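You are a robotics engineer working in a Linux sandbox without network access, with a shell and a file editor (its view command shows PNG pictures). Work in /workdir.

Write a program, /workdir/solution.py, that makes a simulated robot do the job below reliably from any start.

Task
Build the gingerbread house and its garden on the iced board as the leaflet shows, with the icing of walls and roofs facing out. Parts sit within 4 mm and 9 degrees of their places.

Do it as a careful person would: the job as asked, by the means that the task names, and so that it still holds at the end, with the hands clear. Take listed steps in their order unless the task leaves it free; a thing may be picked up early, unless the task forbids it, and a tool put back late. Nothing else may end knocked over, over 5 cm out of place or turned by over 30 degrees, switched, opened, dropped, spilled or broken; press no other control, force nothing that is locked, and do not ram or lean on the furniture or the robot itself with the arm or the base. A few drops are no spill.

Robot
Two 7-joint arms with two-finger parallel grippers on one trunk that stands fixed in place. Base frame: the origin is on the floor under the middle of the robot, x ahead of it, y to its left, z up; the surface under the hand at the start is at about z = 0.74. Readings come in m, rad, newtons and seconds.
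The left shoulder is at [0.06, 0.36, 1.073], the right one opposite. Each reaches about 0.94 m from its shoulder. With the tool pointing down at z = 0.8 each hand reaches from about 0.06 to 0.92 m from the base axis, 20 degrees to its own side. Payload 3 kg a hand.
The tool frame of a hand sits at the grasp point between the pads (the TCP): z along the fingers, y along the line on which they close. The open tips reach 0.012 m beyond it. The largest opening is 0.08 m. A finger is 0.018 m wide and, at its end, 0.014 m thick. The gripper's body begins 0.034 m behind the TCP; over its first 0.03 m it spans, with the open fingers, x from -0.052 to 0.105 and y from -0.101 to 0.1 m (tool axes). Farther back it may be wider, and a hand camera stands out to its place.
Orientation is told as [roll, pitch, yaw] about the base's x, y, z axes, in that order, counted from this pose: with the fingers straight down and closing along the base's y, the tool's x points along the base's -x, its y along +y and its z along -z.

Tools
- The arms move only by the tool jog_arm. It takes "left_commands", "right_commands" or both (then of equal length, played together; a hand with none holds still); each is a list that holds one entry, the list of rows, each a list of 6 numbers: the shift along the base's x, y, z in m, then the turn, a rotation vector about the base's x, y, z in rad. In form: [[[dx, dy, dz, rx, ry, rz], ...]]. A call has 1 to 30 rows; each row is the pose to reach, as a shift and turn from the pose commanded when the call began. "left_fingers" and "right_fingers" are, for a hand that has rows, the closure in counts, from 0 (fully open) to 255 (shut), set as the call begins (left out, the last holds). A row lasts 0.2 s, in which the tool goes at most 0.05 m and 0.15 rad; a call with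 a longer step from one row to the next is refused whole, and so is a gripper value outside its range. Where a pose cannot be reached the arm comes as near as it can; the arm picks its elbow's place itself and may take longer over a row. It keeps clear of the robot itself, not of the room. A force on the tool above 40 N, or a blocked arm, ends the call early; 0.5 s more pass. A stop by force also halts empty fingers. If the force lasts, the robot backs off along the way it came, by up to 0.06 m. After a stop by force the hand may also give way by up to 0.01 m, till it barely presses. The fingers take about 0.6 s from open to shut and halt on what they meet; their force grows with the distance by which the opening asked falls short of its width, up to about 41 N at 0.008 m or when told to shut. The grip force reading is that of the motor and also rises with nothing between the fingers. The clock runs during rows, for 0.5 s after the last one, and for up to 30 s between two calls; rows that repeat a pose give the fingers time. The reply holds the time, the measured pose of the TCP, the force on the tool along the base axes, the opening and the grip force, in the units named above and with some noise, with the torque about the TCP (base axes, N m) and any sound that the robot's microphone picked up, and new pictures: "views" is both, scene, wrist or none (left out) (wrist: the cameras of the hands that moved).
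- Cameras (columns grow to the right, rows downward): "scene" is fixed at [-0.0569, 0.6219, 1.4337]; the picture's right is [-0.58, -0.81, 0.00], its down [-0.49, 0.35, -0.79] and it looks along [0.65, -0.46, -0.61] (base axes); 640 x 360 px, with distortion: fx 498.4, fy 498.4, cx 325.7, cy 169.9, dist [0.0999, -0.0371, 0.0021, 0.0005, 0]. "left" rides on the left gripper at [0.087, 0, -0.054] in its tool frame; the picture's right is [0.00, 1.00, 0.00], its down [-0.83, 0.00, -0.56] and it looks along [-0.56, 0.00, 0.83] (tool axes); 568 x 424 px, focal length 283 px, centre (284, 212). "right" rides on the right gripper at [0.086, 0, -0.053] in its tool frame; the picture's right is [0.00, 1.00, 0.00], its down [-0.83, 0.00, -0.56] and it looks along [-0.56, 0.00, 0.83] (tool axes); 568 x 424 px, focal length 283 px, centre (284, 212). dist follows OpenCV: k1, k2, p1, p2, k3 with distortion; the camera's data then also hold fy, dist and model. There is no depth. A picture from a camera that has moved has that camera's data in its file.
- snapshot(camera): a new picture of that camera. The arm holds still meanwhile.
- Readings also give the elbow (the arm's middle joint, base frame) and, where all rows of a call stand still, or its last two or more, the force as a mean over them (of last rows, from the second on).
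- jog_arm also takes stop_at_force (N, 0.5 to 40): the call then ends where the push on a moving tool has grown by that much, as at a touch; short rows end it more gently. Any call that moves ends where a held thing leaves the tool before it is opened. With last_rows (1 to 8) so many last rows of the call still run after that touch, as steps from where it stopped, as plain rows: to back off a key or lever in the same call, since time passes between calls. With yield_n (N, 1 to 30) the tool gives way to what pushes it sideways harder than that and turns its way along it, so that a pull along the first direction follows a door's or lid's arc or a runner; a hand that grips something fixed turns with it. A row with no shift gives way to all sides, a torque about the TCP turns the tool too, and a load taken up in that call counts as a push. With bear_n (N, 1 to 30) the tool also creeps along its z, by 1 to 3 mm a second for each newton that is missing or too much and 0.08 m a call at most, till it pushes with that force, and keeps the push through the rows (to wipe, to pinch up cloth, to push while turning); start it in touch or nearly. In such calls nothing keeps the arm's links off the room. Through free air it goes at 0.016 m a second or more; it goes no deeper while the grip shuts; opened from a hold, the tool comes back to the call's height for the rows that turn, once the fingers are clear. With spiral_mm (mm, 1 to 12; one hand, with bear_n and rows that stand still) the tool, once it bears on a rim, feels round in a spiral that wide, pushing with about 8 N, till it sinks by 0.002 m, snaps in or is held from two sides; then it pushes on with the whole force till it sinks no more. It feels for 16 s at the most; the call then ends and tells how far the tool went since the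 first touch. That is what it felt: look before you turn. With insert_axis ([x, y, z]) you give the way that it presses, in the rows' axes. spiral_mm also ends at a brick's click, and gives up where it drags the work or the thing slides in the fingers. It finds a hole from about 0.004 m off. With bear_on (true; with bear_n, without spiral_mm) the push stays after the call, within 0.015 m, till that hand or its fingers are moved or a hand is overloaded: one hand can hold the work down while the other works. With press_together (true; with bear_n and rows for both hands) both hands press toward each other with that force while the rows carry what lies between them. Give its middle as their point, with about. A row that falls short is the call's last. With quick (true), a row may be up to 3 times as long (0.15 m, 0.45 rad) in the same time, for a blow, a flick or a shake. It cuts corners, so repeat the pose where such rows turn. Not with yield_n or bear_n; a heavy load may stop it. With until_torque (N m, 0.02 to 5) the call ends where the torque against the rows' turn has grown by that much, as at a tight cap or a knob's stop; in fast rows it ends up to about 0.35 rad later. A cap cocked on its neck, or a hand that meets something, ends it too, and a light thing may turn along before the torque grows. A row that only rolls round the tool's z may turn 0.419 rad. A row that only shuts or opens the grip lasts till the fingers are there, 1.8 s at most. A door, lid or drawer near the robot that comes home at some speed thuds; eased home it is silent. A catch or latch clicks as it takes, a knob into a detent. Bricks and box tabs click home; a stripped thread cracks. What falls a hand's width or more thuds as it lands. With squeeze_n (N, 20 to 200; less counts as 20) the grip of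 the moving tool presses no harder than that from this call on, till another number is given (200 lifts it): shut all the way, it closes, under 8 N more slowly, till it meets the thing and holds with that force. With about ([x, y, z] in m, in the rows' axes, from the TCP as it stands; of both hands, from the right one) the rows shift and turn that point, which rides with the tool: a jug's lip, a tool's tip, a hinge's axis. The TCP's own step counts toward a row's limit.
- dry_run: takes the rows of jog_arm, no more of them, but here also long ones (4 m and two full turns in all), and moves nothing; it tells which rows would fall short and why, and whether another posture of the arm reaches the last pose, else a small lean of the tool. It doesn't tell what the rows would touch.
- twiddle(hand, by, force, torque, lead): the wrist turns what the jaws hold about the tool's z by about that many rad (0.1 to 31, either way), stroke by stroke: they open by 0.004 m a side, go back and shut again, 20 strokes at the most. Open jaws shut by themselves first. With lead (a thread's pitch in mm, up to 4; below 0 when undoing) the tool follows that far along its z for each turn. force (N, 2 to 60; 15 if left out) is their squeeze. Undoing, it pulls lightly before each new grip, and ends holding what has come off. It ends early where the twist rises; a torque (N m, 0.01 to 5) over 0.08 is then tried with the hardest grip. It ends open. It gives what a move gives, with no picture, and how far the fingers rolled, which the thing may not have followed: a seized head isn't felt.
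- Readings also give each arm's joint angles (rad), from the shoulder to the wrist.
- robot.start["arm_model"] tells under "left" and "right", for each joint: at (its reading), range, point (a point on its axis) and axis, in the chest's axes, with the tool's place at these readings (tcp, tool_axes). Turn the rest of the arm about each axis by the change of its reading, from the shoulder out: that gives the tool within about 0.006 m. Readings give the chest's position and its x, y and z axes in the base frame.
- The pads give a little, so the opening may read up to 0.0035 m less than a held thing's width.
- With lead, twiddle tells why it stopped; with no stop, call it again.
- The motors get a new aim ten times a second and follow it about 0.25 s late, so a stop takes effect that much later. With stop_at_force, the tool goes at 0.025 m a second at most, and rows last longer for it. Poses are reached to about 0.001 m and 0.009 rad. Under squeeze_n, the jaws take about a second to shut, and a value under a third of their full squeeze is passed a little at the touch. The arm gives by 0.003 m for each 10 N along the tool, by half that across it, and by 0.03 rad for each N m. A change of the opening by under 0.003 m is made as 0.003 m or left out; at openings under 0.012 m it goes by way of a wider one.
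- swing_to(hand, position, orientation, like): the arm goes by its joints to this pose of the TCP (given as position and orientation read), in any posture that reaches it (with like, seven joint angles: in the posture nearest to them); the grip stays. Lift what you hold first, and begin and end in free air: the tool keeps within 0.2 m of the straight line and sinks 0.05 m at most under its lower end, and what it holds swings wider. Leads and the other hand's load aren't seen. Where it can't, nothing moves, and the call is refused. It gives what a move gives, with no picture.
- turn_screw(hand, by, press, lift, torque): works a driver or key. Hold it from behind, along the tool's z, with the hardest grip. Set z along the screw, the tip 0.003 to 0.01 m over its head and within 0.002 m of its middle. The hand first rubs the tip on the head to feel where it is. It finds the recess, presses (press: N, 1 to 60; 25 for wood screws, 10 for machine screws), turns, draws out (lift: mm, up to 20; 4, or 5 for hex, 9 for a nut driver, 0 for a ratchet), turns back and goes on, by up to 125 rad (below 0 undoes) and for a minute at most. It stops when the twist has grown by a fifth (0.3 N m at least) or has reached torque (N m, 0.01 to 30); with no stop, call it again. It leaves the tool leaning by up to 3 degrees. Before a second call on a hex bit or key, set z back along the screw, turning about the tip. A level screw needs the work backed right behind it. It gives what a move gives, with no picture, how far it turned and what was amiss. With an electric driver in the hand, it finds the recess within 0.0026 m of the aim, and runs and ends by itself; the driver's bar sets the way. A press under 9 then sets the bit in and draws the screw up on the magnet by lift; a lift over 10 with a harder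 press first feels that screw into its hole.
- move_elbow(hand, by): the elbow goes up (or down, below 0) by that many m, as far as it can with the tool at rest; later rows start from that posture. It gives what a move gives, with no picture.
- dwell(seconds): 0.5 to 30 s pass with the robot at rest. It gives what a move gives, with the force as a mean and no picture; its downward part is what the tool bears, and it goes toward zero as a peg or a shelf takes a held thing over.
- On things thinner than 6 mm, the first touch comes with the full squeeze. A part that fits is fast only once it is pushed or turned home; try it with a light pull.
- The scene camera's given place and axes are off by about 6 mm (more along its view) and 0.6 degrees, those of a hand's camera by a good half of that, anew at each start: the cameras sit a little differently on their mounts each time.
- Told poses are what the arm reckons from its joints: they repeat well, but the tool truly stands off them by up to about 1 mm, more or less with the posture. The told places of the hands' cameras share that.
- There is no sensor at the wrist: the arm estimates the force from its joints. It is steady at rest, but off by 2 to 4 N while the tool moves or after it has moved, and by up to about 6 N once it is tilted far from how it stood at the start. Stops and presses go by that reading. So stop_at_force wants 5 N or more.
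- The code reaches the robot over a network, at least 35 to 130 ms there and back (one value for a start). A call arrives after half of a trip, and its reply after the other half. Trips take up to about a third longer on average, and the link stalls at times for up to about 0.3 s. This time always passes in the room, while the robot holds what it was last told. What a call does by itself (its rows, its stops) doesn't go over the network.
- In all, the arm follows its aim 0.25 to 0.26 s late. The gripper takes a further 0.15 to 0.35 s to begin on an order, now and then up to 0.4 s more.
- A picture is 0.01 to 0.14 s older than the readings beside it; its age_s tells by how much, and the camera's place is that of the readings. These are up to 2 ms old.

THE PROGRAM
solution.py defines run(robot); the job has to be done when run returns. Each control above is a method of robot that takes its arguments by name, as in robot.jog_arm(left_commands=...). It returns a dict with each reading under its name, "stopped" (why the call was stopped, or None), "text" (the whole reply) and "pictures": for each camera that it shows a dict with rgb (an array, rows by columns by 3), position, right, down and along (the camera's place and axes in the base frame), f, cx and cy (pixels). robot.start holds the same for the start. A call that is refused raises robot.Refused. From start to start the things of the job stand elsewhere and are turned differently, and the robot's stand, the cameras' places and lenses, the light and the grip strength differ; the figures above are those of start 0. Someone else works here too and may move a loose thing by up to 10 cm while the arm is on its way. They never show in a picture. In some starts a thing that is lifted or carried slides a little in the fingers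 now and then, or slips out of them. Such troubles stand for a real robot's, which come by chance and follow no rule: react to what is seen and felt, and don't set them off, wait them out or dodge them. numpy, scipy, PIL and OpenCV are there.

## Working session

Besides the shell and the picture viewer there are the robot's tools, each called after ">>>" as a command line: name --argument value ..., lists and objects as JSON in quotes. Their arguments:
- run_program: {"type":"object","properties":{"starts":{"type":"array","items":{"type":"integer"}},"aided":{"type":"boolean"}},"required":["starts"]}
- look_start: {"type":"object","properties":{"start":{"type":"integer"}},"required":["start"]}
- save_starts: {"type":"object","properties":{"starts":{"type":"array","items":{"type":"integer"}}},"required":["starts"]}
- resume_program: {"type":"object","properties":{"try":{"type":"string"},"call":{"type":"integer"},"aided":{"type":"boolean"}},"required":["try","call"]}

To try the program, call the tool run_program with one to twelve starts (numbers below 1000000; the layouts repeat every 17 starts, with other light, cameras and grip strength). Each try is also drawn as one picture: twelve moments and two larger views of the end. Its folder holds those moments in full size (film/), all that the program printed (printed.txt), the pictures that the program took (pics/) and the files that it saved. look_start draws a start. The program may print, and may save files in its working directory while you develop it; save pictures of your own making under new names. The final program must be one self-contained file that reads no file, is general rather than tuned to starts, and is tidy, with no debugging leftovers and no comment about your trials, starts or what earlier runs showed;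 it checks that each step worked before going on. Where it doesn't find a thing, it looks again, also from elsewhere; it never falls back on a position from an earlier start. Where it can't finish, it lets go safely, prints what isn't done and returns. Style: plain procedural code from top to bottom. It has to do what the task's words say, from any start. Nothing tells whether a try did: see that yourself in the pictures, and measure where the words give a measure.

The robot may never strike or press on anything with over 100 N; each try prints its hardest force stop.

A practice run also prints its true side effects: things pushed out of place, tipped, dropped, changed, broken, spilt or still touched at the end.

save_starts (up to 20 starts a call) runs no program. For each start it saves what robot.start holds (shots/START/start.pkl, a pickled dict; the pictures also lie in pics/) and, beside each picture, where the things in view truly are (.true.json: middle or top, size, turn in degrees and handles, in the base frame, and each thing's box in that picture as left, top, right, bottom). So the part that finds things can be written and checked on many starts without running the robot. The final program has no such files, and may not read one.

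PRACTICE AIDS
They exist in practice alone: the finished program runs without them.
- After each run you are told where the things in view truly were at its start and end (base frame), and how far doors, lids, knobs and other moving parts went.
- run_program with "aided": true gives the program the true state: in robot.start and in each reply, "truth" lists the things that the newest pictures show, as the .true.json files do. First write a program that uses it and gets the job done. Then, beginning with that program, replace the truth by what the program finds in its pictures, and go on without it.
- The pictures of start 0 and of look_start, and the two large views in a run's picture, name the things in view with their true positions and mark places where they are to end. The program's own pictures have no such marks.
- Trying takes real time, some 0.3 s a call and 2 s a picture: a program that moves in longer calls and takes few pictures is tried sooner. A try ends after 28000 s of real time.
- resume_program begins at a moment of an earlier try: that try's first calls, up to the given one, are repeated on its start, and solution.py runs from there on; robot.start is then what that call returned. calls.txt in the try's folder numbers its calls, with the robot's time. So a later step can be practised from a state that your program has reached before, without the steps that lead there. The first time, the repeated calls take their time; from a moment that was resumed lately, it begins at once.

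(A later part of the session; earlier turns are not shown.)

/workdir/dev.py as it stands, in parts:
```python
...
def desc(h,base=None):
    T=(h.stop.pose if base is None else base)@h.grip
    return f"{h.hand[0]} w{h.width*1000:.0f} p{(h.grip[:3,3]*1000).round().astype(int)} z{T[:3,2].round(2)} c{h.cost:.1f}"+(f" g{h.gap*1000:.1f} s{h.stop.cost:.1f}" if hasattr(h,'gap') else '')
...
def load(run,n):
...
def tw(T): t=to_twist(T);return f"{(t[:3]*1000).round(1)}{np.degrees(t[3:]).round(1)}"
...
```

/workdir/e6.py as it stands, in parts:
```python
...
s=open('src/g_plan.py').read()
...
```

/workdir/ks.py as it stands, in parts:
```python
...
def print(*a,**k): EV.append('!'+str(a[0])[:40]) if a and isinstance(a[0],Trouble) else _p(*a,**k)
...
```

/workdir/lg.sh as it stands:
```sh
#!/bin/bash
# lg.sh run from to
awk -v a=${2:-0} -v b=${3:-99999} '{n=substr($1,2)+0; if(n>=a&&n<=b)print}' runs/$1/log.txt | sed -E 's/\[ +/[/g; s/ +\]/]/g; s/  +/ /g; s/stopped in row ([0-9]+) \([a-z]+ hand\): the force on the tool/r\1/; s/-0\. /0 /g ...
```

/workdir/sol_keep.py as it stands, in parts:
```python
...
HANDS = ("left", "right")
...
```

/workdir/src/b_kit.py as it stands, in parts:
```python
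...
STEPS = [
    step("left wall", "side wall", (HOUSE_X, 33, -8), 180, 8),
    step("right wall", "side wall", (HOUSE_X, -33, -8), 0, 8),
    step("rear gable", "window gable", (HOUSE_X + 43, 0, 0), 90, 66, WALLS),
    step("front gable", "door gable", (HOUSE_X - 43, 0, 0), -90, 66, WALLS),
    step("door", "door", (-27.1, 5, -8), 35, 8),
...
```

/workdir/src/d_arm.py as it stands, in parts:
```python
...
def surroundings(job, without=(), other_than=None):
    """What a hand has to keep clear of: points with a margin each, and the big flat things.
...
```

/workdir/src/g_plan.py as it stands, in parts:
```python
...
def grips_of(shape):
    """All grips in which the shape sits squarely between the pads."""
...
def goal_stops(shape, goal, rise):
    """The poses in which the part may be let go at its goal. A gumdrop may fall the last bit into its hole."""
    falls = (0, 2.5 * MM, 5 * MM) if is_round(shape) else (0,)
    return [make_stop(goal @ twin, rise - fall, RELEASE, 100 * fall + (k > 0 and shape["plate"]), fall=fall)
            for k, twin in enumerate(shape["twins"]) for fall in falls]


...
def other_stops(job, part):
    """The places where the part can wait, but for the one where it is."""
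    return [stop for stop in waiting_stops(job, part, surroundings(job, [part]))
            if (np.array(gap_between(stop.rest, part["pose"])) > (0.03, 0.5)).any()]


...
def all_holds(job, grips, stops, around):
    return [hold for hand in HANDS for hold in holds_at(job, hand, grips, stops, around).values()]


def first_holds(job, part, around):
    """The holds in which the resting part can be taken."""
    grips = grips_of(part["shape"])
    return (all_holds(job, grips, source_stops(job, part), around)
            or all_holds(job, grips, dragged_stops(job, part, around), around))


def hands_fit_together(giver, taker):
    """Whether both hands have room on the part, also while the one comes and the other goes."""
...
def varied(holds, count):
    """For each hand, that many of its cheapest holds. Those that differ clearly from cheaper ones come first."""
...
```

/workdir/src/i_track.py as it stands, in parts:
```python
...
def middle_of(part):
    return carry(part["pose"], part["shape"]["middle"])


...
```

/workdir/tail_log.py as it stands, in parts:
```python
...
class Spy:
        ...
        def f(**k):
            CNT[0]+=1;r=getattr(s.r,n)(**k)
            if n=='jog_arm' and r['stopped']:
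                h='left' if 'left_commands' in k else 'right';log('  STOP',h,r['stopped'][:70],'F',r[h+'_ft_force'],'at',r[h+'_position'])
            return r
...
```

```bash
cd /workdir && cat src/h_corner.py dev.py kd.py ks.py
```

```text
# ---------------------------------------------------------------------------------------------------
# Getting at a part that lies in a corner, or leans on something
# ---------------------------------------------------------------------------------------------------

def leaning_tools(job, count, lean):
    """Random rotations of the tool, with the fingers down but for a lean of about that much."""
    tools = np.tile(np.eye(4), (count, 1, 1))
    leans = Rotation.from_rotvec(job.random.normal(0, lean, (count, 3)) * (1, 1, 0))
    headings = Rotation.from_euler("z", job.random.uniform(0, 2 * np.pi, (count, 1)))
    tools[:, :3, :3] = (leans * headings).as_matrix() @ FINGERS_DOWN
    return tools


def rough_grip(job, part, points, tool):
    """The grip of the tool once it is centred on the part's points and clear of the floor, if that would hold."""
    for count in range(3):
        local = carry(inverse(tool), points)
        inset = pad_inset(local)
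        if np.sum(inset > 2 * MM) < 4:
            return None
        low, high = local[inset > 0, 1].min(), local[inset > 0, 1].max()
        tool = tool @ shift(y=(low + high) / 2)
        tips = carry(tool, box_corners(hand_boxes(high - low + SPARE)[[0, 3]]))
        lack = (floor_height(job, tips) + 1.5 * MM - tips[:, 2]).max()
        if lack <= 0 or count == 2:
            break
        tool = shifted(tool, (lack + 0.1 * MM) * UP)
    width, grip = high - low, inverse(part["pose"]) @ tool
    slope = max(reach[inset > -2 * MM].max() - reach[inset > 2 * MM].max() for reach in (local[:, 1], -local[:, 1]))
    one, other = [local[(inset > 0) & (np.abs(local[:, 1] - end) < 0.7 * MM), ::2] for end in (low, high)]
    slant = np.linalg.norm(one[:, None] - other, axis=2).min() / max(width, MM)
    if 5 * MM < width < 74 * MM and slope < 2.3 * MM and slant < 0.45 and only_pads_touch(part["shape"], grip, width):
        lever = np.linalg.norm(carry(inverse(grip), part["shape"]["middle"])[::2])
        shallow = max(one[:, 1].min(), other[:, 1].min(), 4 * MM) - 4 * MM
        return SimpleNamespace(grip=grip, width=width, cost=3 * slant + 400 * slope + 25 * lever + 250 * shallow)
    return None


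def rough_plan(job, part):
    """A plan that gets the part up somehow, to lay it down in the open, or None."""
    points = carry(part["pose"], np.vstack([part["shape"]["edges"][::2, :3], part["shape"]["skin"]]))
    around, holds = surroundings(job, [part]), []
    stops = [make_stop(part["pose"], 10 * MM, spare, cost) for spare, cost in ((SPARE, 0), (6 * MM, 1))]
    for _ in range(5):
        tools = leaning_tools(job, 6000, 0.35)
        tools[:, :3, 3] = job.random.choice(points, len(tools)) - tools[:, :3, 2] * job.random.uniform(0, 7 * MM, (len(tools), 1))
        grips = [grip for grip in (rough_grip(job, part, points, tool) for tool in tools) if grip]
        holds += all_holds(job, grips, stops, around)
        if len(holds) > 20:
            break
    if not holds:
        return None
    return SimpleNamespace(first=SimpleNamespace(rough=True, **vars(min(holds, key=lambda hold: hold.cost))), last=None)


def laying_poses(job, hand):
    """Poses of the tool in which its load is just over a free spot of the table, the best for it to lie in first."""
    shape, around = job.held[hand]["shape"], surroundings(job, other_than=hand)
    boxes, tools = hand_boxes(job.width[hand] + SPARE), leaning_tools(job, 4000, 0.5)
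    tools = shifted(tools, table_spots(job, len(tools)) - (tools @ job.in_hand[hand] @ shift(*shape["middle"]))[:, :3, 3])
    load, lowest = lowest_corner(shape, tools @ job.in_hand[hand]), placed_points(tools, box_corners(boxes))[..., 2].min(1)
    fall = np.maximum(load - lowest + 2 * MM, 0)
    tools[:, 2, 3] += job.table + fall - load
    poses = tools @ job.in_hand[hand]
    tilt = np.arccos(np.clip(np.max([poses[:, 2, :3] @ rest[2, :3] for rest in shape["rests"]], 0), -1, 1))
    joints, strain = solve_joints(job.arms[hand], tools)
    cost = 2 * tilt + 150 * fall + strain + np.linalg.norm(tools[:, :2, 3] - job.aim[hand][:2, 3], axis=1)
    balls = link_balls(job.arms[hand], joints)
    free = [(cost[k] + 3 * crowding(around, poses[k], shape), k) for k in np.argsort(cost)[:400] if np.isfinite(cost[k])
            and all(boxes_clearance(without_floor(around), tools[k] @ shift(z=-back), boxes) > 8 * MM for back in (0, STAND_OFF))
            and links_clearance(around, balls[k]) > 10 * MM]
    return [tools[k] for _, k in sorted(free)[:12]]


def pushing_ways(job, part, around):
    """The free ways by which the part can slide. Those after which it is easiest to take come first."""
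    shape, ways = part["shape"], []
    skin = carry(part["pose"], shape["skin"][::2])
    loose = KDTree(np.vstack([carry(thing["pose"], thing["shape"]["skin"])
                              for thing in [job.leaflet] + resting_parts(job) if thing is not part]))
    for way in [length * turn(z=angle * DEG)[:3, 0] for length in (0.035, 0.06) for angle in range(0, 360, 30)]:
        moved = dict(part, pose=shifted(part["pose"], way))
        ahead, out = middle_of(moved)[:2] - job.board["pose"][:2, 3]
        gaps = [loose.query(skin + share * way)[0].min() for share in np.linspace(0, 1.1, 12)]
        blocked = np.diff([intrusion(job, shape, each["pose"], [part]) for each in (part, moved)])[0] > 0.01
        if ahead > -0.15 and abs(out) < 0.5 and min(gaps) > min(gaps[0] - MM, 3 * MM) and not blocked:
            ways.append((len(all_holds(job, grips_of(shape), source_stops(job, moved), around)) + gaps[-1], way))
    return [way for _, way in sorted(ways, key=lambda pair: -pair[0])]


def fingers_behind(job, part, way, opening):
    """Poses of the tool with one finger's tip low down behind the part."""
    tools, middle, forth = leaning_tools(job, 3000, 0.27), middle_of(part), unit(way)
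    skin, floor = carry(part["pose"], part["shape"]["skin"]), floor_height(job, middle)
    tip, other = [placed_points(tools, box_corners(box[None])) for box in hand_boxes(opening)[[0, 3]]]
    both = np.concatenate([tip, other], 1)
    front = tip if opening else both
    places = middle - front.mean(1)
    places += np.outer((skin @ forth).min() - 5 * MM - places @ forth - (front @ forth).max(1), forth)
    places[:, 2] = floor + 2.5 * MM - both[..., 2].min(1)
    return shifted(tools, places)[tip[..., 2].min(1) - both[..., 2].min(1) < min(0.15 * np.ptp(skin[:, 2]), 5 * MM)]


def pushing_plan(job, part):
    """How a finger can slide a part out of a corner in which it cannot be taken, or None."""
    around, whole = [near(surroundings(job, without), middle_of(part), 0.4) for without in ([part], [])]
    back = shift(z=-STAND_OFF)
    hand = min(HANDS, key=lambda each: np.linalg.norm(job.arms[each]["points"][0] - middle_of(part)))
    for way, opening in product(pushing_ways(job, part, around), (0, FULL_OPENING)):
        starts, stroke = fingers_behind(job, part, way, opening), way + 5 * MM * unit(way)
        joints, cost = solve_joints(job.arms[hand], starts)
        for moved in (starts @ back, shifted(starts, stroke), shifted(starts, stroke) @ back):
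            cost += solve_joints(job.arms[hand], moved, joints)[1]
        balls = link_balls(job.arms[hand], joints)
        for k in np.argsort(cost)[:np.isfinite(cost).sum()]:
            tests = [(whole, starts[k] @ shift(z=-share * STAND_OFF)) for share in (0, 0.5, 1)]
            tests += [(around, shifted(starts[k], share * stroke) @ last) for share in (0.5, 1) for last in (np.eye(4), back)]
            if (all(boxes_clearance(zone, tool, hand_boxes(opening), 5 * MM) > 0.5 * MM for zone, tool in tests)
                    and links_clearance(around, balls[k]) > 10 * MM):
                return SimpleNamespace(hand=hand, opening=opening, start=starts[k], stroke=stroke)
    return None
import glob,pickle,time,json
for f in sorted(glob.glob('/workdir/src/*.py')): exec(compile(open(f).read(),f,'exec'))
np.set_printoptions(suppress=True,linewidth=170,precision=3)
def mk(pic,bal=np.ones(3),M=np.eye(4)): return with_known(make_view(pic,bal),[])
def ld(f): return pickle.load(open(f,'rb'))
def truthpose(t):
    n=t['name'].replace('gingerbread ','');c=np.array(t['centre']);y=t['yaw']*DEG
    if n=='roof': return n,shift(c[0],c[1],0.743)@turn(z=y+90*DEG)@turn(x=-90*DEG)@shift(z=-0.031)
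    if n=='gumdrop': return 'red gumdrop',shift(c[0],c[1],0.74)
    return n,shift(c[0],c[1],t['foot_top_z'][0])@turn(z=y)
def overlay(v,items,k=3,crop=None,creases=False,pad=25):
    im=cv2.resize(np.clip(v['image'],0,255).astype(np.uint8),None,fx=k,fy=k,interpolation=cv2.INTER_CUBIC);al=[]
    for sh,T in items:
        e=visible_edges(sh,T,v,creases);px=project(v,carry(T,e['rows'][:,:3]));al.append(px)
        for p,o in zip(px,e['outline']): cv2.circle(im,tuple(np.round((p+0.5)*k-0.5).astype(int)),0 if k<3 else 1,(0,255,255) if o else (255,255,0),-1)
    if crop and sum(map(len,al)):
        al=np.vstack(al);a=np.maximum(al.min(0)-pad,0).astype(int)*k;b=(al.max(0)+pad).astype(int)*k;im=im[a[1]:b[1],a[0]:b[0]]
    return im[::-1,::-1]
def sheet(ims,name,W=1700):
    rows=[];cur=[];w=0
    for im in ims:
        if cur and w+im.shape[1]>W: rows.append(cur);cur=[];w=0
        cur.append(im);w+=im.shape[1]
    rows.append(cur);out=np.zeros((sum(max(i.shape[0] for i in r) for r in rows),max(sum(i.shape[1] for i in r) for r in rows),3),np.uint8);y=0
    for r in rows:
        x=0
        for im in r: out[y:y+im.shape[0],x:x+im.shape[1]]=im;x+=im.shape[1]
        y+=max(i.shape[0] for i in r)
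    cv2.imwrite(f'/workdir/pics/{name}.png',out[...,::-1])
ML=from_twist(np.array([2.1,-1.8,3.9,-1.4,1.2,-0.6])/1000);MR=from_twist(np.array([1.1,-4.9,6.4,-3.7,2.4,1.3])/1000)
def v9(n,h):
    d=ld(f'runs/009_start59/{n}.pkl');return mk(d['pic'],[1/1.06,1,1/.965] if h=='l' else [1,1,1],ML if h=='l' else MR),d
def tool(r,h): return frame(Rotation.from_euler('xyz',r[h+'_orientation']).as_matrix()@np.diag([-1.,1,-1]),r[h+'_position'])
def truths(s):
    out=[]
    for f in glob.glob(f'/workdir/shots/{s%17}/pics/*.true.json'):
        for t in json.load(open(f))['things']:
            if not any(t['name']==o['name'] and t['centre']==o['centre'] for o in out): out.append(t)
    return out
def survey(s):
    d=ld(sorted(glob.glob(f'/workdir/runs/*_start{s}/survey.pkl'))[-1])
    full=lambda v: dict(v,**{k:x for k,x in make_view(v['picture'],d['balance'][v['hand']]).items() if k in('image','maps')})
    job=SimpleNamespace(robot=None,reading=d['reading'],table=d['board'][2,3]-BOARD_HEIGHT,board=dict(shape=BOARD,pose=d['board']),parts=[],held=dict.fromkeys(HANDS),in_hand={},random=np.random.default_rng(1),arms=d['arms'],mount=d['mount'],balance=d['balance'],lens=d['lens'])
    job.bias={h:np.zeros(3) for h in HANDS};job.offset=dict(job.bias);job.fixtures=[job.board];job.aim={h:tool_pose(job,h) for h in HANDS}
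    return job,[full(v) for v in d['close']],[full(v) for v in d['views']]
def img(v,k=1): return cv2.resize(np.clip(v['image'],0,255).astype(np.uint8)[::-1,::-1],None,fx=k,fy=k,interpolation=cv2.INTER_AREA)
def scene(s):
    job,c,v=survey(s);F=ld(f'found{s}.pkl');job.fixtures.append(dict(shape=LEAFLET,pose=F[-1][1],margin=3*MM))
    job.parts=[dict(kind=k,shape=SHAPES[k],pose=settled(job,SHAPES[k],T)) for k,T in F[:-1]];job.fixtures+=racks_under(job,job.parts)
    job.setbacks={h:[] for h in HANDS};job.stands=[];job.width={}
    return job
def desc(h,base=None):
    T=(h.stop.pose if base is None else base)@h.grip
    return f"{h.hand[0]} w{h.width*1000:.0f} p{(h.grip[:3,3]*1000).round().astype(int)} z{T[:3,2].round(2)} c{h.cost:.1f}"+(f" g{h.gap*1000:.1f} s{h.stop.cost:.1f}" if hasattr(h,'gap') else '')
def upto(s,n):
    job=scene(s)
    for i,st in enumerate(STEPS):
        goal=job.board['pose']@st['pose']
        part=min([p for p in job.parts if p['kind']==st['kind'] and 'done' not in p],key=lambda p:np.linalg.norm((p['pose']-goal)[:3,3]-(0,np.sign(st['pose'][1,3]),0)))
        if part['shape']['plate']: job.stands.append(shift(*part['pose'][:2,3],job.table+RACK_FLOOR)@turn(z=np.arctan2(part['pose'][1,0],part['pose'][0,0])))
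        if i==n: return job,part,st,goal
        part['pose']=goal;part['done']=1
def load(run,n):
    f=sorted(glob.glob(f'/workdir/runs/{run}/d{n:04d}_*.pkl' if isinstance(n,int) else f'/workdir/runs/{run}/d{n}*.pkl'))[0];d=ld(f)
    job=SimpleNamespace(robot=None,random=np.random.default_rng(1),watching=None,overview=[],doubts=[],**{k:d[k] for k in('reading','table','in_hand','width','mount','balance','lens','arms','aim','setbacks')})
    for h in HANDS: job.arms[h].setdefault('ranges',np.array(ld('/workdir/shots/0/start.pkl')['arm_model'][h]['range']))
    for k in('offset','bias','sag'): setattr(job,k,d.get(k,{h:np.zeros(3) for h in HANDS}))
    job.parts=[dict(kind=k,shape=SHAPES[k],pose=T) for k,T in d['parts']];job.held={h:job.parts[i[0]] if i else None for h,i in d['held'].items()}
    job.board=dict(shape=BOARD,pose=d['board']);job.leaflet=dict(shape=LEAFLET,pose=d['leaflet'],margin=3*MM);job.fixtures=[job.leaflet,job.board]
    for T,b in d['racks']: job.fixtures.append(dict(shape=rack_shape(b[0,0]/MM,b[1,0]/MM),pose=T))
    vs=[]
    for v in d['views']:
        p=dict(v['picture'],rgb=cv2.imdecode(v['picture']['rgb'],1)[...,::-1]);m=make_view(p,job.balance[v['hand']]);vs.append(dict(v,picture=p,image=m['image'],maps=m['maps']))
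    return job,vs,d
def tw(T): t=to_twist(T);return f"{(t[:3]*1000).round(1)}{np.degrees(t[3:]).round(1)}"
def rel(a,b): return f"{((a[:3,3]-b[:3,3])*1000).round(1)}{np.degrees(rotation_vector(a@inverse(b))).round(1)}"
def fixstops(st):
    for s in st:
        if not hasattr(s,'drag'): s.drag=(0,0,0)
        if not hasattr(s,'rest'): s.rest=s.pose
    return st
# kinematic replay from dumps: python kd.py run:call ...
import sys
__name__='x';exec(open('/workdir/ks.py').read())
for a in sys.argv[1:]:
    run,n=a.split(':');job,vs,d=load(run,f'{int(n):04d}_plan');job.robot=Fake(job);PART[0]=job.parts[d['part']];job.setbacks={h:[] for h in HANDS}
    st=[s for s in ready_steps(job) if s['kind']==PART[0]['kind']][0];EV.clear();t=time.time()
    for leg in range(8):
        if st['name'] in done_steps(job): break
        try: work_on(job,st)
        except Stuck as e: EV.append('STUCK');break
        except Trouble as e: EV.append('!'+str(e)[:40])
    _p(a,'OK  ' if st['name'] in done_steps(job) else 'FAIL',st['name'],*EV,f'{time.time()-t:.0f}s',flush=True)
# kinematic drop test: python ks.py first last [kinds]
exec(open('/workdir/dev.py').read())
import sys,os,traceback
V=int(os.environ.get('V',0))
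BASES=['014_start0','014_start9','014_start14','014_start22','014_start36','018_start104','019_start122','019_start126','019_start124','019_start134']+os.environ.get('B','').split()
class Fake:
    Refused=KeyError
    def __init__(s,job): s.job=job;s.cmd=dict(job.aim);s.w=dict.fromkeys(HANDS,0);s.r=dict(job.reading,stopped=None);s.t=0
    def setp(s,h,T,J):
        s.r[h+'_position']=T[:3,3]-s.job.bias[h];s.r[h+'_orientation']=Rotation.from_matrix(T[:3,:3]@FINGERS_DOWN).as_euler('xyz');s.r[h+'_joint angles']=J
    def jog_arm(s,**k):
        h='left' if 'left_commands' in k else 'right';c=s.cmd[h];J=np.array(s.r[h+'_joint angles']);rows=np.array(k[h+'_commands'][0]);s.t+=.2*len(rows)+.7
        for r in rows[np.unique(np.linspace(len(rows)-1,0,max(1,int(np.linalg.norm(rows[-1]*(30,30,30,4,4,4))))).astype(int))]:
            T=frame((turn(*r[3:])@c)[:3,:3],c[:3,3]+r[:3]);J2,cost=solve_joints(s.job.arms[h],T[None],J[None],'ranges')
            if not np.isfinite(cost[0]): break
            J=J2[0];s.cmd[h]=T;s.setp(h,T,J)
        if h+'_fingers' in k: s.r[h+'_opening']=max(.08*(1-k[h+'_fingers']/255),s.w[h]);s.r[h+'_grasp_force']=5
        return dict(s.r)
    def dry_run(s,**k): return dict(text='')
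    def swing_to(s,hand,like,**k): s.r[hand+'_joint angles']=like;return dict(s.r)
def take_view(job,hand): job.robot.t+=1;return {}
def in_scene(job,v,w=()): return v
def on_board(job,v): return dict(sag=np.zeros(3))
def tracked_fit(job,shape,pose,*a): return SimpleNamespace(pose=pose,sureness=1,evidence=100,colour=1)
def glance_over(*a): pass
def is_hidden(*a): return False
def look_after(job,part,lost):
    if lost:
        T=part['pose'];rests=RESTS[1:3] if part['shape']['plate'] or part['kind']=='roof' else RESTS
        part['pose']=settled(job,part['shape'],settle(job,part,middle_of(part)[:2],job.random,T[:3,:3]))
def find_parts(job,p): pass
EV=[]
def wrap(name,before=None,after=None):
    f=globals()[name]
    def g(*a,**k):
        if before: before(*a,**k)
        r=f(*a,**k)
        if after: after(r,*a,**k)
        return r
    globals()[name]=g
wrap('close_on',lambda job,part,hold,tool:job.robot.w.__setitem__(hold.hand,hold.width))
wrap('let_go',lambda job,hand,*a:job.robot.w.__setitem__(hand,0))
def _m(job,part,P):
    EV.append(('' if part is PART[0] else part['kind']+':')+P.first.hand[0]+f'{P.first.width*1e3:.0f}'+('>put' if P.last and floor_height(job,P.last.stop.pose[:3,3])>job.table else '>rest' if P.last else '>rough' if hasattr(P.first,'rough') else '>meet')+(f"(g{min(h.gap for h in(P.first,P.last) if hasattr(h,'gap'))*1e3:.0f})" if hasattr(P.first,'gap') else ''))
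    if V: print(desc(P.first) if hasattr(P.first,'stop') else '',P.last and desc(P.last))
wrap('move_part',_m)
wrap('push',lambda *a:EV.append('push'));wrap('set_down',lambda *a:EV.append('setdown'))
_p=print
def print(*a,**k): EV.append('!'+str(a[0])[:40]) if a and isinstance(a[0],Trouble) else _p(*a,**k)
PART=[None]
def settle(job,part,xy,rng,R0=None):
    sh=part['shape'];P=np.vstack([carry(t['pose'],t['shape']['skin']) for t in standing_things(job) if t is not part]);H=np.full((400,400),job.table,np.float32)
    ij=np.rint((P[:,:2]-xy)/.002+200).astype(int);ok=((ij>=0)&(ij<400)).all(1);np.maximum.at(H,tuple(ij[ok].T),P[ok,2]);H=cv2.dilate(H,np.ones((2,2),np.uint8))
    S=sh['skin'][::3]-sh['middle'];R=(turn(z=rng.uniform(0,6.28))@RESTS[rng.choice([1,2] if sh['plate'] or part['kind']=='roof' else 6)])[:3,:3];R=R if R0 is None else R0;xy0=xy;xy=xy.copy()
    def z(R,xy):
        p=S@R.T;ij=np.clip(np.rint((p[:,:2]+xy-xy0)/.002+200).astype(int),0,399);return (H[tuple(ij.T)]-p[:,2]).max()
    b=z(R,xy)
    for sc in np.geomspace(.3,.005,500):
        R2=turn(*rng.normal(0,sc,2),0)[:3,:3]@R;xy2=xy+rng.normal(0,sc*.004,2);c=z(R2,xy2)
        if c<b-2e-5: R,b,xy=R2,c,xy2
    return frame(R,np.r_[xy,b])@shift(*-sh['middle'])
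def setup(seed,kinds=None):
    rng=np.random.default_rng(seed);base=BASES[rng.integers(len(BASES))]
    job,_,d=load(base,os.path.basename(sorted(glob.glob(f'runs/{base}/d*_plan.pkl'))[0])[1:-4]);job.setbacks={h:[] for h in HANDS}
    n=rng.choice([i for i,s in enumerate(STEPS) if not kinds or any(k in s['kind'] for k in kinds)])
    for i,st in enumerate(STEPS):
        goal=job.board['pose']@st['pose']
        part=min([p for p in job.parts if p['kind']==st['kind'] and 'done' not in p],key=lambda p:np.linalg.norm((p['pose']-goal)[:3,3]-(0,np.sign(st['pose'][1,3]),0)))
        if i==n: break
        part['pose']=goal;part['done']=1
    if not os.environ.get('NODROP'):
        xy=part['pose'][:2,3]+rng.uniform(0,1)*(goal-part['pose'])[:2,3]+rng.normal(0,.03,2);part['pose']=settled(job,part['shape'],settle(job,part,xy,rng))
    job.robot=Fake(job);PART[0]=part
    return job,part,st,base
if __name__=='__main__':
  seeds=range(int(sys.argv[1]),int(sys.argv[2])) if sys.argv[1].isdigit() else map(int,sys.argv[2].split(','))
  for seed in seeds:
    job,part,st,base=setup(seed,sys.argv[3].split(',') if len(sys.argv)>3 else None);EV.clear();t=time.time();m=carry(inverse(job.board['pose']),middle_of(part))*1e3
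    tilt=np.degrees(np.arccos(min(1,np.abs(part['pose'][2,:3]).max())))
    for leg in range(8):
        if st['name'] in done_steps(job): break
        try: work_on(job,st)
        except Stuck as e: EV.append('STUCK');break
        except Trouble as e: EV.append('!'+str(e)[:40])
        except Exception: _p(traceback.format_exc());break
    _p(seed,base[9:],'OK  ' if st['name'] in done_steps(job) else 'FAIL',st['name'],m.round().astype(int),f't{tilt:.0f}',*EV,f'{time.time()-t:.0f}s',flush=True)
```

```bash
cd /workdir && ls runs/023_start127 | sed -n 30,75p | tr '\n' ' '; cat > t56.py <<'E'
import sys
exec(open('/workdir/dev.py').read())
for n in sys.argv[2:]:
    job,vs,d=load(sys.argv[1],n);part=job.parts[d['part']];job.setbacks={h:[] for h in HANDS}
    print(n,part['kind'],tw(part['pose']),'board',job.board['pose'][:3,3], 'leaflet',job.leaflet['pose'][:3,3])
    around=surroundings(job,[part]);t=time.time()
    print(sorted((round(float(np.linalg.norm(middle_of(p)-middle_of(part))),3),p['kind']) for p in job.parts if p is not part and p['pose'] is not None)[:4], [round(float(np.linalg.norm(f['pose'][:2,3]-middle_of(part)[:2])),3) for f in job.fixtures])
    S=first_holds(job,part,around);print(len(S),time.time()-t)
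    for h in varied(S,8): print('  ',desc(h))
    st=[s for s in STEPS if s['kind']==part['kind']][0]
    E=all_holds(job,grips_of(part['shape']),goal_stops(part['shape'],job.board['pose']@st['pose'],st['rise']),around);print('ends',len(E))
    for h in varied(E,8): print('  ',desc(h))
    W=other_stops(job,part);print('wait',len(W));E2=all_holds(job,grips_of(part['shape']),W,around);print(len(E2),[sum(h.hand==x for h in E2) for x in HANDS])
    for EE in (E,E2):
      print('fit',[(a.hand,sum(hands_fit_together(a,b) for b in varied(EE,40) if b.hand!=a.hand)) for a in varied(S,25)])
E
export OMP_NUM_THREADS=1 OPENBLAS_NUM_THREADS=1; python t56.py 023_start127 0240_plan 0291_plan 0339_plan 0378_plan; grep -n '"door"' -A6 src/b_kit.py | head -40
```

```text
d0204_trouble.pkl d0240_near.pkl d0240_plan.pkl d0246_grip.pkl d0291_near.pkl d0291_plan.pkl d0298_grip.pkl d0339_near.pkl d0339_plan.pkl d0378_near.pkl d0378_plan.pkl d0382_plan.pkl d0382_trouble.pkl d0388_grip.pkl d0397_held.pkl d0401_held.pkl d0404_held.pkl d0408_placed.pkl d0408_plan.pkl d0416_grip.pkl d0425_held.pkl d0429_held.pkl d0432_held.pkl d0436_placed.pkl d0436_plan.pkl d0441_grip.pkl d0450_held.pkl d0454_held.pkl d0457_held.pkl d0461_placed.pkl d0461_plan.pkl d0466_grip.pkl d0477_held.pkl d0481_held.pkl d0484_held.pkl d0488_placed.pkl d0488_plan.pkl d0494_grip.pkl d0504_held.pkl d0507_held.pkl d0510_held.pkl d0514_placed.pkl d0514_plan.pkl d0520_grip.pkl d0528_held.pkl d0531_held.pkl 0240_plan door [ 548.6 -320.5  742.6][-63.7 -77.4  77.4] board [0.62  0.05  0.762] leaflet [0.824 0.098 0.74 ]
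[(0.088, 'roof'), (0.1, 'fence'), (0.131, 'red gumdrop'), (0.16, 'short fir foot')] [0.519, 0.387, 0.265, 0.662, 0.626, 0.64, 0.203, 0.178, 0.038]
3 0.42986035346984863
   r w50 p[  3 -10  25] z[-0.05  0.25 -0.97] c4.2 g0.9 s0.0
   r w50 p[ -3 -12  25] z[-0.14  0.69 -0.71] c4.4 g0.9 s0.0
   r w50 p[  0 -11  25] z[-0.1   0.49 -0.87] c4.2 g0.9 s0.0
ends 15
   l w6 p[-6  0 38] z[ 0.71  0.5  -0.5 ] c0.9 g5.1 s0.0
   l w6 p[ 6  0 38] z[ 0.71  0.5  -0.5 ] c1.9 g5.1 s1.0
   l w6 p[-10   0  41] z[ 0.71  0.5  -0.5 ] c1.3 g6.3 s0.0
   l w6 p[-13   0  38] z[ 0.58  0.41 -0.71] c1.4 g5.6 s0.0
   l w6 p[-7  0 45] z[ 0.58  0.41 -0.71] c1.4 g2.8 s0.0
   l w6 p[-5  0 49] z[ 0.71  0.5  -0.5 ] c1.7 g3.4 s0.0
   l w6 p[10  0 41] z[ 0.71  0.5  -0.5 ] c2.3 g6.3 s1.0
   l w6 p[13  0 38] z[ 0.58  0.41 -0.71] c2.4 g5.6 s1.0
wait 50
433 [214, 219]
fit [('right', 0), ('right', 0), ('right', 0)]
fit [('right', 1), ('right', 1), ('right', 1)]
0291_plan door [491.9 418.9 742.6][-89.4  12.6 -12.6] board [0.62  0.05  0.762] leaflet [0.824 0.098 0.74 ]
[(0.097, 'chimney'), (0.114, 'yellow gumdrop'), (0.122, 'red gumdrop'), (0.13, 'roof')] [0.474, 0.411, 0.687, 0.296, 0.185, 0.234, 0.663, 0.623, 0.804]
17 0.10568499565124512
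   l w50 p[ -3 -10  25] z[-0.25  0.07 -0.97] c4.0 g0.9 s0.0
   l w25 p[  0 -10  29] z[-0.07 -0.25 -0.97] c4.2 g0.9 s0.0
   l w25 p[  0 -10  29] z[-0.07 -0.25 -0.97] c4.2 g0.9 s0.0
   l w25 p[  0 -11  10] z[-0.14 -0.48 -0.87] c4.2 g0.9 s0.0
   l w25 p[  0 -10   7] z[-0.07 -0.25 -0.97] c4.2 g0.9 s0.0
   l w50 p[ -3 -10  25] z[-0.25  0.07 -0.97] c4.4 g0.9 s0.0
   l w25 p[  0 -12  17] z[ 0.19  0.68 -0.71] c4.6 g0.9 s0.0
   l w25 p[  0 -11  32] z[ 0.14  0.48 -0.87] c4.7 g0.9 s0.0
ends 15
   l w6 p[-6  0 38] z[ 0.71  0.5  -0.5 ] c0.9 g5.1 s0.0
   l w6 p[ 6  0 38] z[ 0.71  0.5  -0.5 ] c1.9 g5.1 s1.0
   l w6 p[-10   0  41] z[ 0.71  0.5  -0.5 ] c1.3 g6.3 s0.0
   l w6 p[-13   0  38] z[ 0.58  0.41 -0.71] c1.4 g5.6 s0.0
   l w6 p[-7  0 45] z[ 0.58  0.41 -0.71] c1.4 g2.8 s0.0
   l w6 p[-5  0 49] z[ 0.71  0.5  -0.5 ] c1.7 g3.4 s0.0
   l w6 p[10  0 41] z[ 0.71  0.5  -0.5 ] c2.3 g6.3 s1.0
   l w6 p[13  0 38] z[ 0.58  0.41 -0.71] c2.4 g5.6 s1.0
wait 50
433 [214, 219]
fit [('left', 0), ('left', 0), ('left', 0), ('left', 0), ('left', 0), ('left', 0), ('left', 0), ('left', 0), ('left', 0), ('left', 0), ('left', 0), ('left', 0), ('left', 0), ('left', 0), ('left', 0), ('left', 0), ('left', 0)]
fit [('left', 0), ('left', 0), ('left', 0), ('left', 0), ('left', 0), ('left', 0), ('left', 2), ('left', 0), ('left', 0), ('left', 0), ('left', 0), ('left', 0), ('left', 0), ('left', 0), ('left', 0), ('left', 16), ('left', 0)]
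0339_plan door [471.3 413.  742.6][-83.5  39.7 -39.7] board [0.62  0.05  0.762] leaflet [0.824 0.098 0.74 ]
[(0.111, 'chimney'), (0.116, 'roof'), (0.13, 'red gumdrop'), (0.13, 'yellow gumdrop')] [0.47, 0.4, 0.678, 0.297, 0.18, 0.232, 0.652, 0.611, 0.79]
16 0.1440427303314209
   l w25 p[  0 -10  17] z[-0.2  -0.16 -0.97] c4.0 g0.9 s0.0
   l w50 p[ -3 -10  25] z[-0.16  0.2  -0.97] c4.1 g0.9 s0.0
   l w25 p[  0 -11  32] z[-0.39 -0.32 -0.87] c4.1 g0.9 s0.0
   l w50 p[  3 -12  25] z[-0.45  0.55 -0.71] c4.3 g0.9 s0.0
   l w50 p[ -3 -12  25] z[ 0.45 -0.55 -0.71] c4.6 g0.9 s0.0
   l w25 p[  0 -12  17] z[ 0.55  0.45 -0.71] c5.0 g0.9 s0.0
   l w25 p[  0 -10  29] z[-0.2  -0.16 -0.97] c4.1 g0.9 s0.0
   l w25 p[  0 -10   7] z[-0.2  -0.16 -0.97] c4.1 g0.9 s0.0
ends 15
   l w6 p[-6  0 38] z[ 0.71  0.5  -0.5 ] c0.9 g5.1 s0.0
   l w6 p[ 6  0 38] z[ 0.71  0.5  -0.5 ] c1.9 g5.1 s1.0
   l w6 p[-10   0  41] z[ 0.71  0.5  -0.5 ] c1.3 g6.3 s0.0
   l w6 p[-13   0  38] z[ 0.58  0.41 -0.71] c1.4 g5.6 s0.0
   l w6 p[-7  0 45] z[ 0.58  0.41 -0.71] c1.4 g2.8 s0.0
   l w6 p[-5  0 49] z[ 0.71  0.5  -0.5 ] c1.7 g3.4 s0.0
   l w6 p[10  0 41] z[ 0.71  0.5  -0.5 ] c2.3 g6.3 s1.0
   l w6 p[13  0 38] z[ 0.58  0.41 -0.71] c2.4 g5.6 s1.0
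wait 50
433 [214, 219]
fit [('left', 0), ('left', 0), ('left', 0), ('left', 0), ('left', 0), ('left', 0), ('left', 0), ('left', 0), ('left', 0), ('left', 0), ('left', 0), ('left', 0), ('left', 0), ('left', 0), ('left', 0), ('left', 0)]
fit [('left', 0), ('left', 0), ('left', 0), ('left', 0), ('left', 0), ('left', 2), ('left', 0), ('left', 0), ('left', 0), ('left', 0), ('left', 0), ('left', 0), ('left', 0), ('left', 16), ('left', 0), ('left', 0)]
0378_plan door [453.  391.1 742.6][-80.4  48.1 -48.1] board [0.62  0.05  0.762] leaflet [0.824 0.098 0.74 ]
[(0.095, 'roof'), (0.14, 'chimney'), (0.15, 'red gumdrop'), (0.16, 'yellow gumdrop')] [0.464, 0.382, 0.66, 0.301, 0.173, 0.232, 0.632, 0.589, 0.766]
23 0.12908434867858887
   l w25 p[  0 -10  29] z[-0.23 -0.12 -0.97] c4.1 g0.9 s0.0
   l w25 p[  0 -10  29] z[-0.23 -0.12 -0.97] c4.1 g0.9 s0.0
   l w25 p[  0 -10   7] z[-0.23 -0.12 -0.97] c4.1 g0.9 s0.0
   l w25 p[  0 -10   7] z[-0.23 -0.12 -0.97] c4.1 g0.9 s0.0
   l w50 p[  0 -11  25] z[-0.24  0.44 -0.87] c4.2 g0.9 s0.0
   l w25 p[  0 -12  23] z[-0.62 -0.33 -0.71] c4.3 g0.9 s0.0
   l w50 p[  0 -11  25] z[ 0.24 -0.44 -0.87] c4.5 g0.9 s0.0
   l w25 p[  0 -12  17] z[ 0.62  0.33 -0.71] c5.4 g0.9 s0.0
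   r w25 p[  0 -12   7] z[ 0.62  0.33 -0.71] c4.8 g0.9 s0.0
   r w25 p[  0 -12  29] z[ 0.62  0.33 -0.71] c5.2 g0.9 s0.0
   r w25 p[  0 -12  17] z[ 0.62  0.33 -0.71] c4.8 g0.9 s0.0
ends 15
   l w6 p[-6  0 38] z[ 0.71  0.5  -0.5 ] c0.9 g5.1 s0.0
   l w6 p[ 6  0 38] z[ 0.71  0.5  -0.5 ] c1.9 g5.1 s1.0
   l w6 p[-10   0  41] z[ 0.71  0.5  -0.5 ] c1.3 g6.3 s0.0
   l w6 p[-13   0  38] z[ 0.58  0.41 -0.71] c1.4 g5.6 s0.0
   l w6 p[-7  0 45] z[ 0.58  0.41 -0.71] c1.4 g2.8 s0.0
   l w6 p[-5  0 49] z[ 0.71  0.5  -0.5 ] c1.7 g3.4 s0.0
   l w6 p[10  0 41] z[ 0.71  0.5  -0.5 ] c2.3 g6.3 s1.0
   l w6 p[13  0 38] z[ 0.58  0.41 -0.71] c2.4 g5.6 s1.0
wait 50
433 [214, 219]
fit [('left', 0), ('left', 0), ('left', 0), ('left', 0), ('left', 0), ('left', 0), ('left', 0), ('left', 0), ('left', 0), ('left', 0), ('left', 0), ('left', 0), ('left', 0), ('left', 0), ('left', 0), ('left', 0), ('left', 0), ('left', 0), ('left', 0), ('left', 0), ('right', 12), ('right', 0), ('right', 0)]
fit [('left', 0), ('left', 0), ('left', 0), ('left', 0), ('left', 0), ('left', 0), ('left', 0), ('left', 2), ('left', 0), ('left', 0), ('left', 0), ('left', 0), ('left', 0), ('left', 0), ('left', 0), ('left', 0), ('left', 0), ('left', 16), ('left', 0), ('left', 0), ('right', 19), ('right', 0), ('right', 4)]
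116:    "door": plate([(0, 0), (12.5, 0)] + arch(12.5, 37.2)[::-1],
117-                  across((12.5, 10), (12.5, 20), (12.5, 32)) + both_sides((0, 0, 0, 49.7)), "red", twins=[ABOUT_FACE]),
118-    "roof": roof(),
119-    "ridge": plate([(0, 0)] + notch(43, 0, 8) + [(60, 0), (60, 38), (14.5, 38), (12.5, 33), (0, 33)],
120-                   both_sides((0, 0, 0, 33), (25, 0, 25, 38), (52, 0, 52, 38)), twins=[ABOUT_FACE]),
121-    "chimney": chimney(),
122-    "tall fir foot": fir_foot(TALL_TIERS, (8.5, 87), 43.5),
--
146:    step("door", "door", (-27.1, 5, -8), 35, 8),
147-    step("left roof", "roof", (HOUSE_X, 52, 59.3), 180, 8, GABLES, -45),
148-    step("right roof", "roof", (HOUSE_X, -52, 59.3), 0, 8, GABLES, -45),
149-    step("ridge", "ridge", (HOUSE_X, 0, 84.2), 0, 22, GABLES),
150-    step("chimney", "chimney", (HOUSE_X, 0, 108.3), 90, 15, ("ridge",), covers=("left roof", "right roof")),
151-    step("tall fir foot", "tall fir foot", (HOUSE_X, 108, -8), -90, 8),
152-    step("short fir foot", "short fir foot", (HOUSE_X, -108, -8), -90, 8),
```

```bash
cd /workdir && ./lg.sh 023_start127 383 408 220; sed -n 386,396p runs/023_start127/calls.txt | cut -c1-400; grep -c . runs/023_start127/calls.txt; grep -h "STOP" runs/023_start12[0357]/log.txt runs/023_start129/log.txt runs/023_start130/log.txt | sed -E 's/  +/ /g' | cut -c1-190
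```

```text
[387 918s] watch 1s ('[608.4 -114. 973.4][19.2 148.1 85.2]', False)
[388 918s] grip s0.97 c1.0 n272 stay/1 [0.3 -0.6 0.1][0 -0.1 -0.1] TRUE[-0.8 -0.1 0.5] y98 tilt0
[392 924s] STOP left r1 passed its limit a F [1.1, -0.6, 0.2] at [0.5022, 0.3144, 0.7613]
[392 925s] opening 0.02 w21.0 10.4 F [1.1, -0.6, 0.2]
[397 932s] held s0.88 n343 stay/2 ch [0 0.5 -0.1][0.2 -0.1 0.1] goal [-0.1 0.7 28.3][0.3 -0.2 0.2] TRUE[-1.3 3.8 5.9] y90 tilt45
[401 936s] held s0.88 n304 stay/1 ch [0. 0.3 -0.2][0.1 0. 0.1] goal [0.3 0.6 10.9][0.2 0.2 0.2] TRUE[-1.6 4. 6.3] y91 tilt45
[404 940s] held s0.86 n291 stay/2 ch [-0.3 -0.1 0.3][0.1 0 0.] goal [0.5 0.2 0.5][0.3 0.2 0.2] TRUE[-1.7 4.3 5.7] y91 tilt45
[408 945s] PLACED roof s0.87 n385 stay/2 [-0.4 0.4 0.][0.4 0.1 0.] TRUE[-1. 5.1 5.1] y90 tilt45
[408 945s] STEP right roof
[408 945s] PLAN roof 1s l w21 p[0 -17 35] z[0.25 0.07 -0.97] c0.9 g7.7 s0.0 > l w21 p[0 -17 35] z[0 0.5 -0.87] c1.0 g8.0 s0.0 GOAL
386 913.6 s dry_run
387 917.7 s jog_arm
388 918.4 s jog_arm
389 920.6 s jog_arm
390 922.8 s jog_arm
391 924.0 s jog_arm
392 925.1 s jog_arm
393 927.5 s jog_arm
394 927.7 s dry_run
395 930.9 s jog_arm
396 931.6 s jog_arm
888
[201 404s] STOP right stopped in row 12 (right hand): the held thing left the tool; the comm F [-2.1, -4.1, 2.8] at [0.5712, -0.2001, 0.8678]
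[246 531s] STOP left stopped in row 3 (left hand): the held thing left the tool; the comman F [-0.4, 2.2, -0.7] at [0.578, -0.1746, 0.7662]
[495 1153s] STOP right stopped in row 8 (right hand): the force on the tool changed by as muc F [1.7, 0.6, 1.6] at [0.5289, -0.1491, 0.7615]
[230 447s] STOP left stopped in row 1 (left hand): the force on the tool passed its limit a F [-0.1, 0.4, -0.1] at [0.5459, -0.1424, 0.7592]
[262 500s] STOP left stopped in row 8 (left hand): the force on the tool changed by as much F [-0.6, 1.6, -0.5] at [0.5547, 0.586, 0.7611]
[417 785s] STOP left stopped in row 13 (left hand): the force on the tool changed by as muc F [-0.9, -0.3, 0.6] at [0.7087, 0.2084, 0.8251]
[625 1227s] STOP left stopped in row 7 (left hand): the force on the tool changed by as much F [0.5, -0.2, 1.8] at [0.5745, 0.1792, 0.7835]
[643 1245s] STOP left stopped in row 7 (left hand): the force on the tool changed by as much F [-1.0, 0.9, 0.5] at [0.5738, 0.1782, 0.7826]
[651 1253s] STOP left stopped in row 7 (left hand): the force on the tool changed by as much F [0.5, 2.3, 1.1] at [0.5748, 0.1781, 0.7821]
[659 1261s] STOP left stopped in row 7 (left hand): the force on the tool changed by as much F [1.7, -2.8, 1.5] at [0.5744, 0.179, 0.7815]
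[667 1269s] STOP left stopped in row 7 (left hand): the force on the tool changed by as much F [0.6, -0.6, 0.7] at [0.5747, 0.1786, 0.7813]
[684 1286s] STOP left stopped in row 8 (left hand): the force on the tool changed by as much F [2.6, 0.2, 1.3] at [0.5726, 0.178, 0.7809]
[840 1546s] STOP right stopped in row 7 (right hand): the force on the tool changed by as muc F [0.9, -1.3, 0.8] at [0.5742, 0.1187, 0.777]
[204 378s] STOP left stopped in row 5 (left hand): the held thing left the tool; the comman F [0.5, 0.6, 0.0] at [0.5306, -0.301, 0.8384]
[249 500s] STOP left stopped in row 1 (left hand): the held thing left the tool; the comman F [-0.2, -0.4, -0.5] at [0.5237, -0.3226, 0.7549]
[392 924s] STOP left stopped in row 1 (left hand): the force on the tool passed its limit a F [1.1, -0.6, 0.2] at [0.5022, 0.3144, 0.7613]
[309 571s] STOP left stopped in row 8 (left hand): the force on the tool changed by as much F [1.8, 0.6, 1.3] at [0.3991, 0.235, 0.7622]
[338 622s] STOP left stopped in row 8 (left hand): the force on the tool changed by as much F [1.3, 1.5, 0.8] at [0.4493, -0.2863, 0.762]
[494 919s] STOP left stopped in row 6 (left hand): the force on the tool changed by as much F [0.4, -0.3, 1.8] at [0.6111, 0.1067, 0.8363]
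[502 927s] STOP left stopped in row 6 (left hand): the force on the tool changed by as much F [1.1, 0.9, 1.6] at [0.6124, 0.1073, 0.8363]
[514 938s] STOP left stopped in row 5 (left hand): the force on the tool changed by as much F [0.5, -0.1, -0.4] at [0.6091, 0.1073, 0.8362]
[553 997s] STOP right stopped in row 6 (right hand): the force on the tool changed by as muc F [-0.4, 0.0, -0.8] at [0.6103, -0.1174, 0.7952]
[561 1005s] STOP right stopped in row 6 (right hand): the force on the tool changed by as muc F [-0.7, 0.1, -0.7] at [0.611, -0.1186, 0.795]
[600 1074s] STOP left stopped in row 14 (left hand): the force on the tool changed by as muc F [1.3, -0.6, 0.6] at [0.612, 0.1089, 0.8254]
[855 1576s] STOP right stopped in row 7 (right hand): the held thing left the tool; the comma F [0.0, -0.2, -3.8] at [0.5595, -0.335, 0.8023]
```

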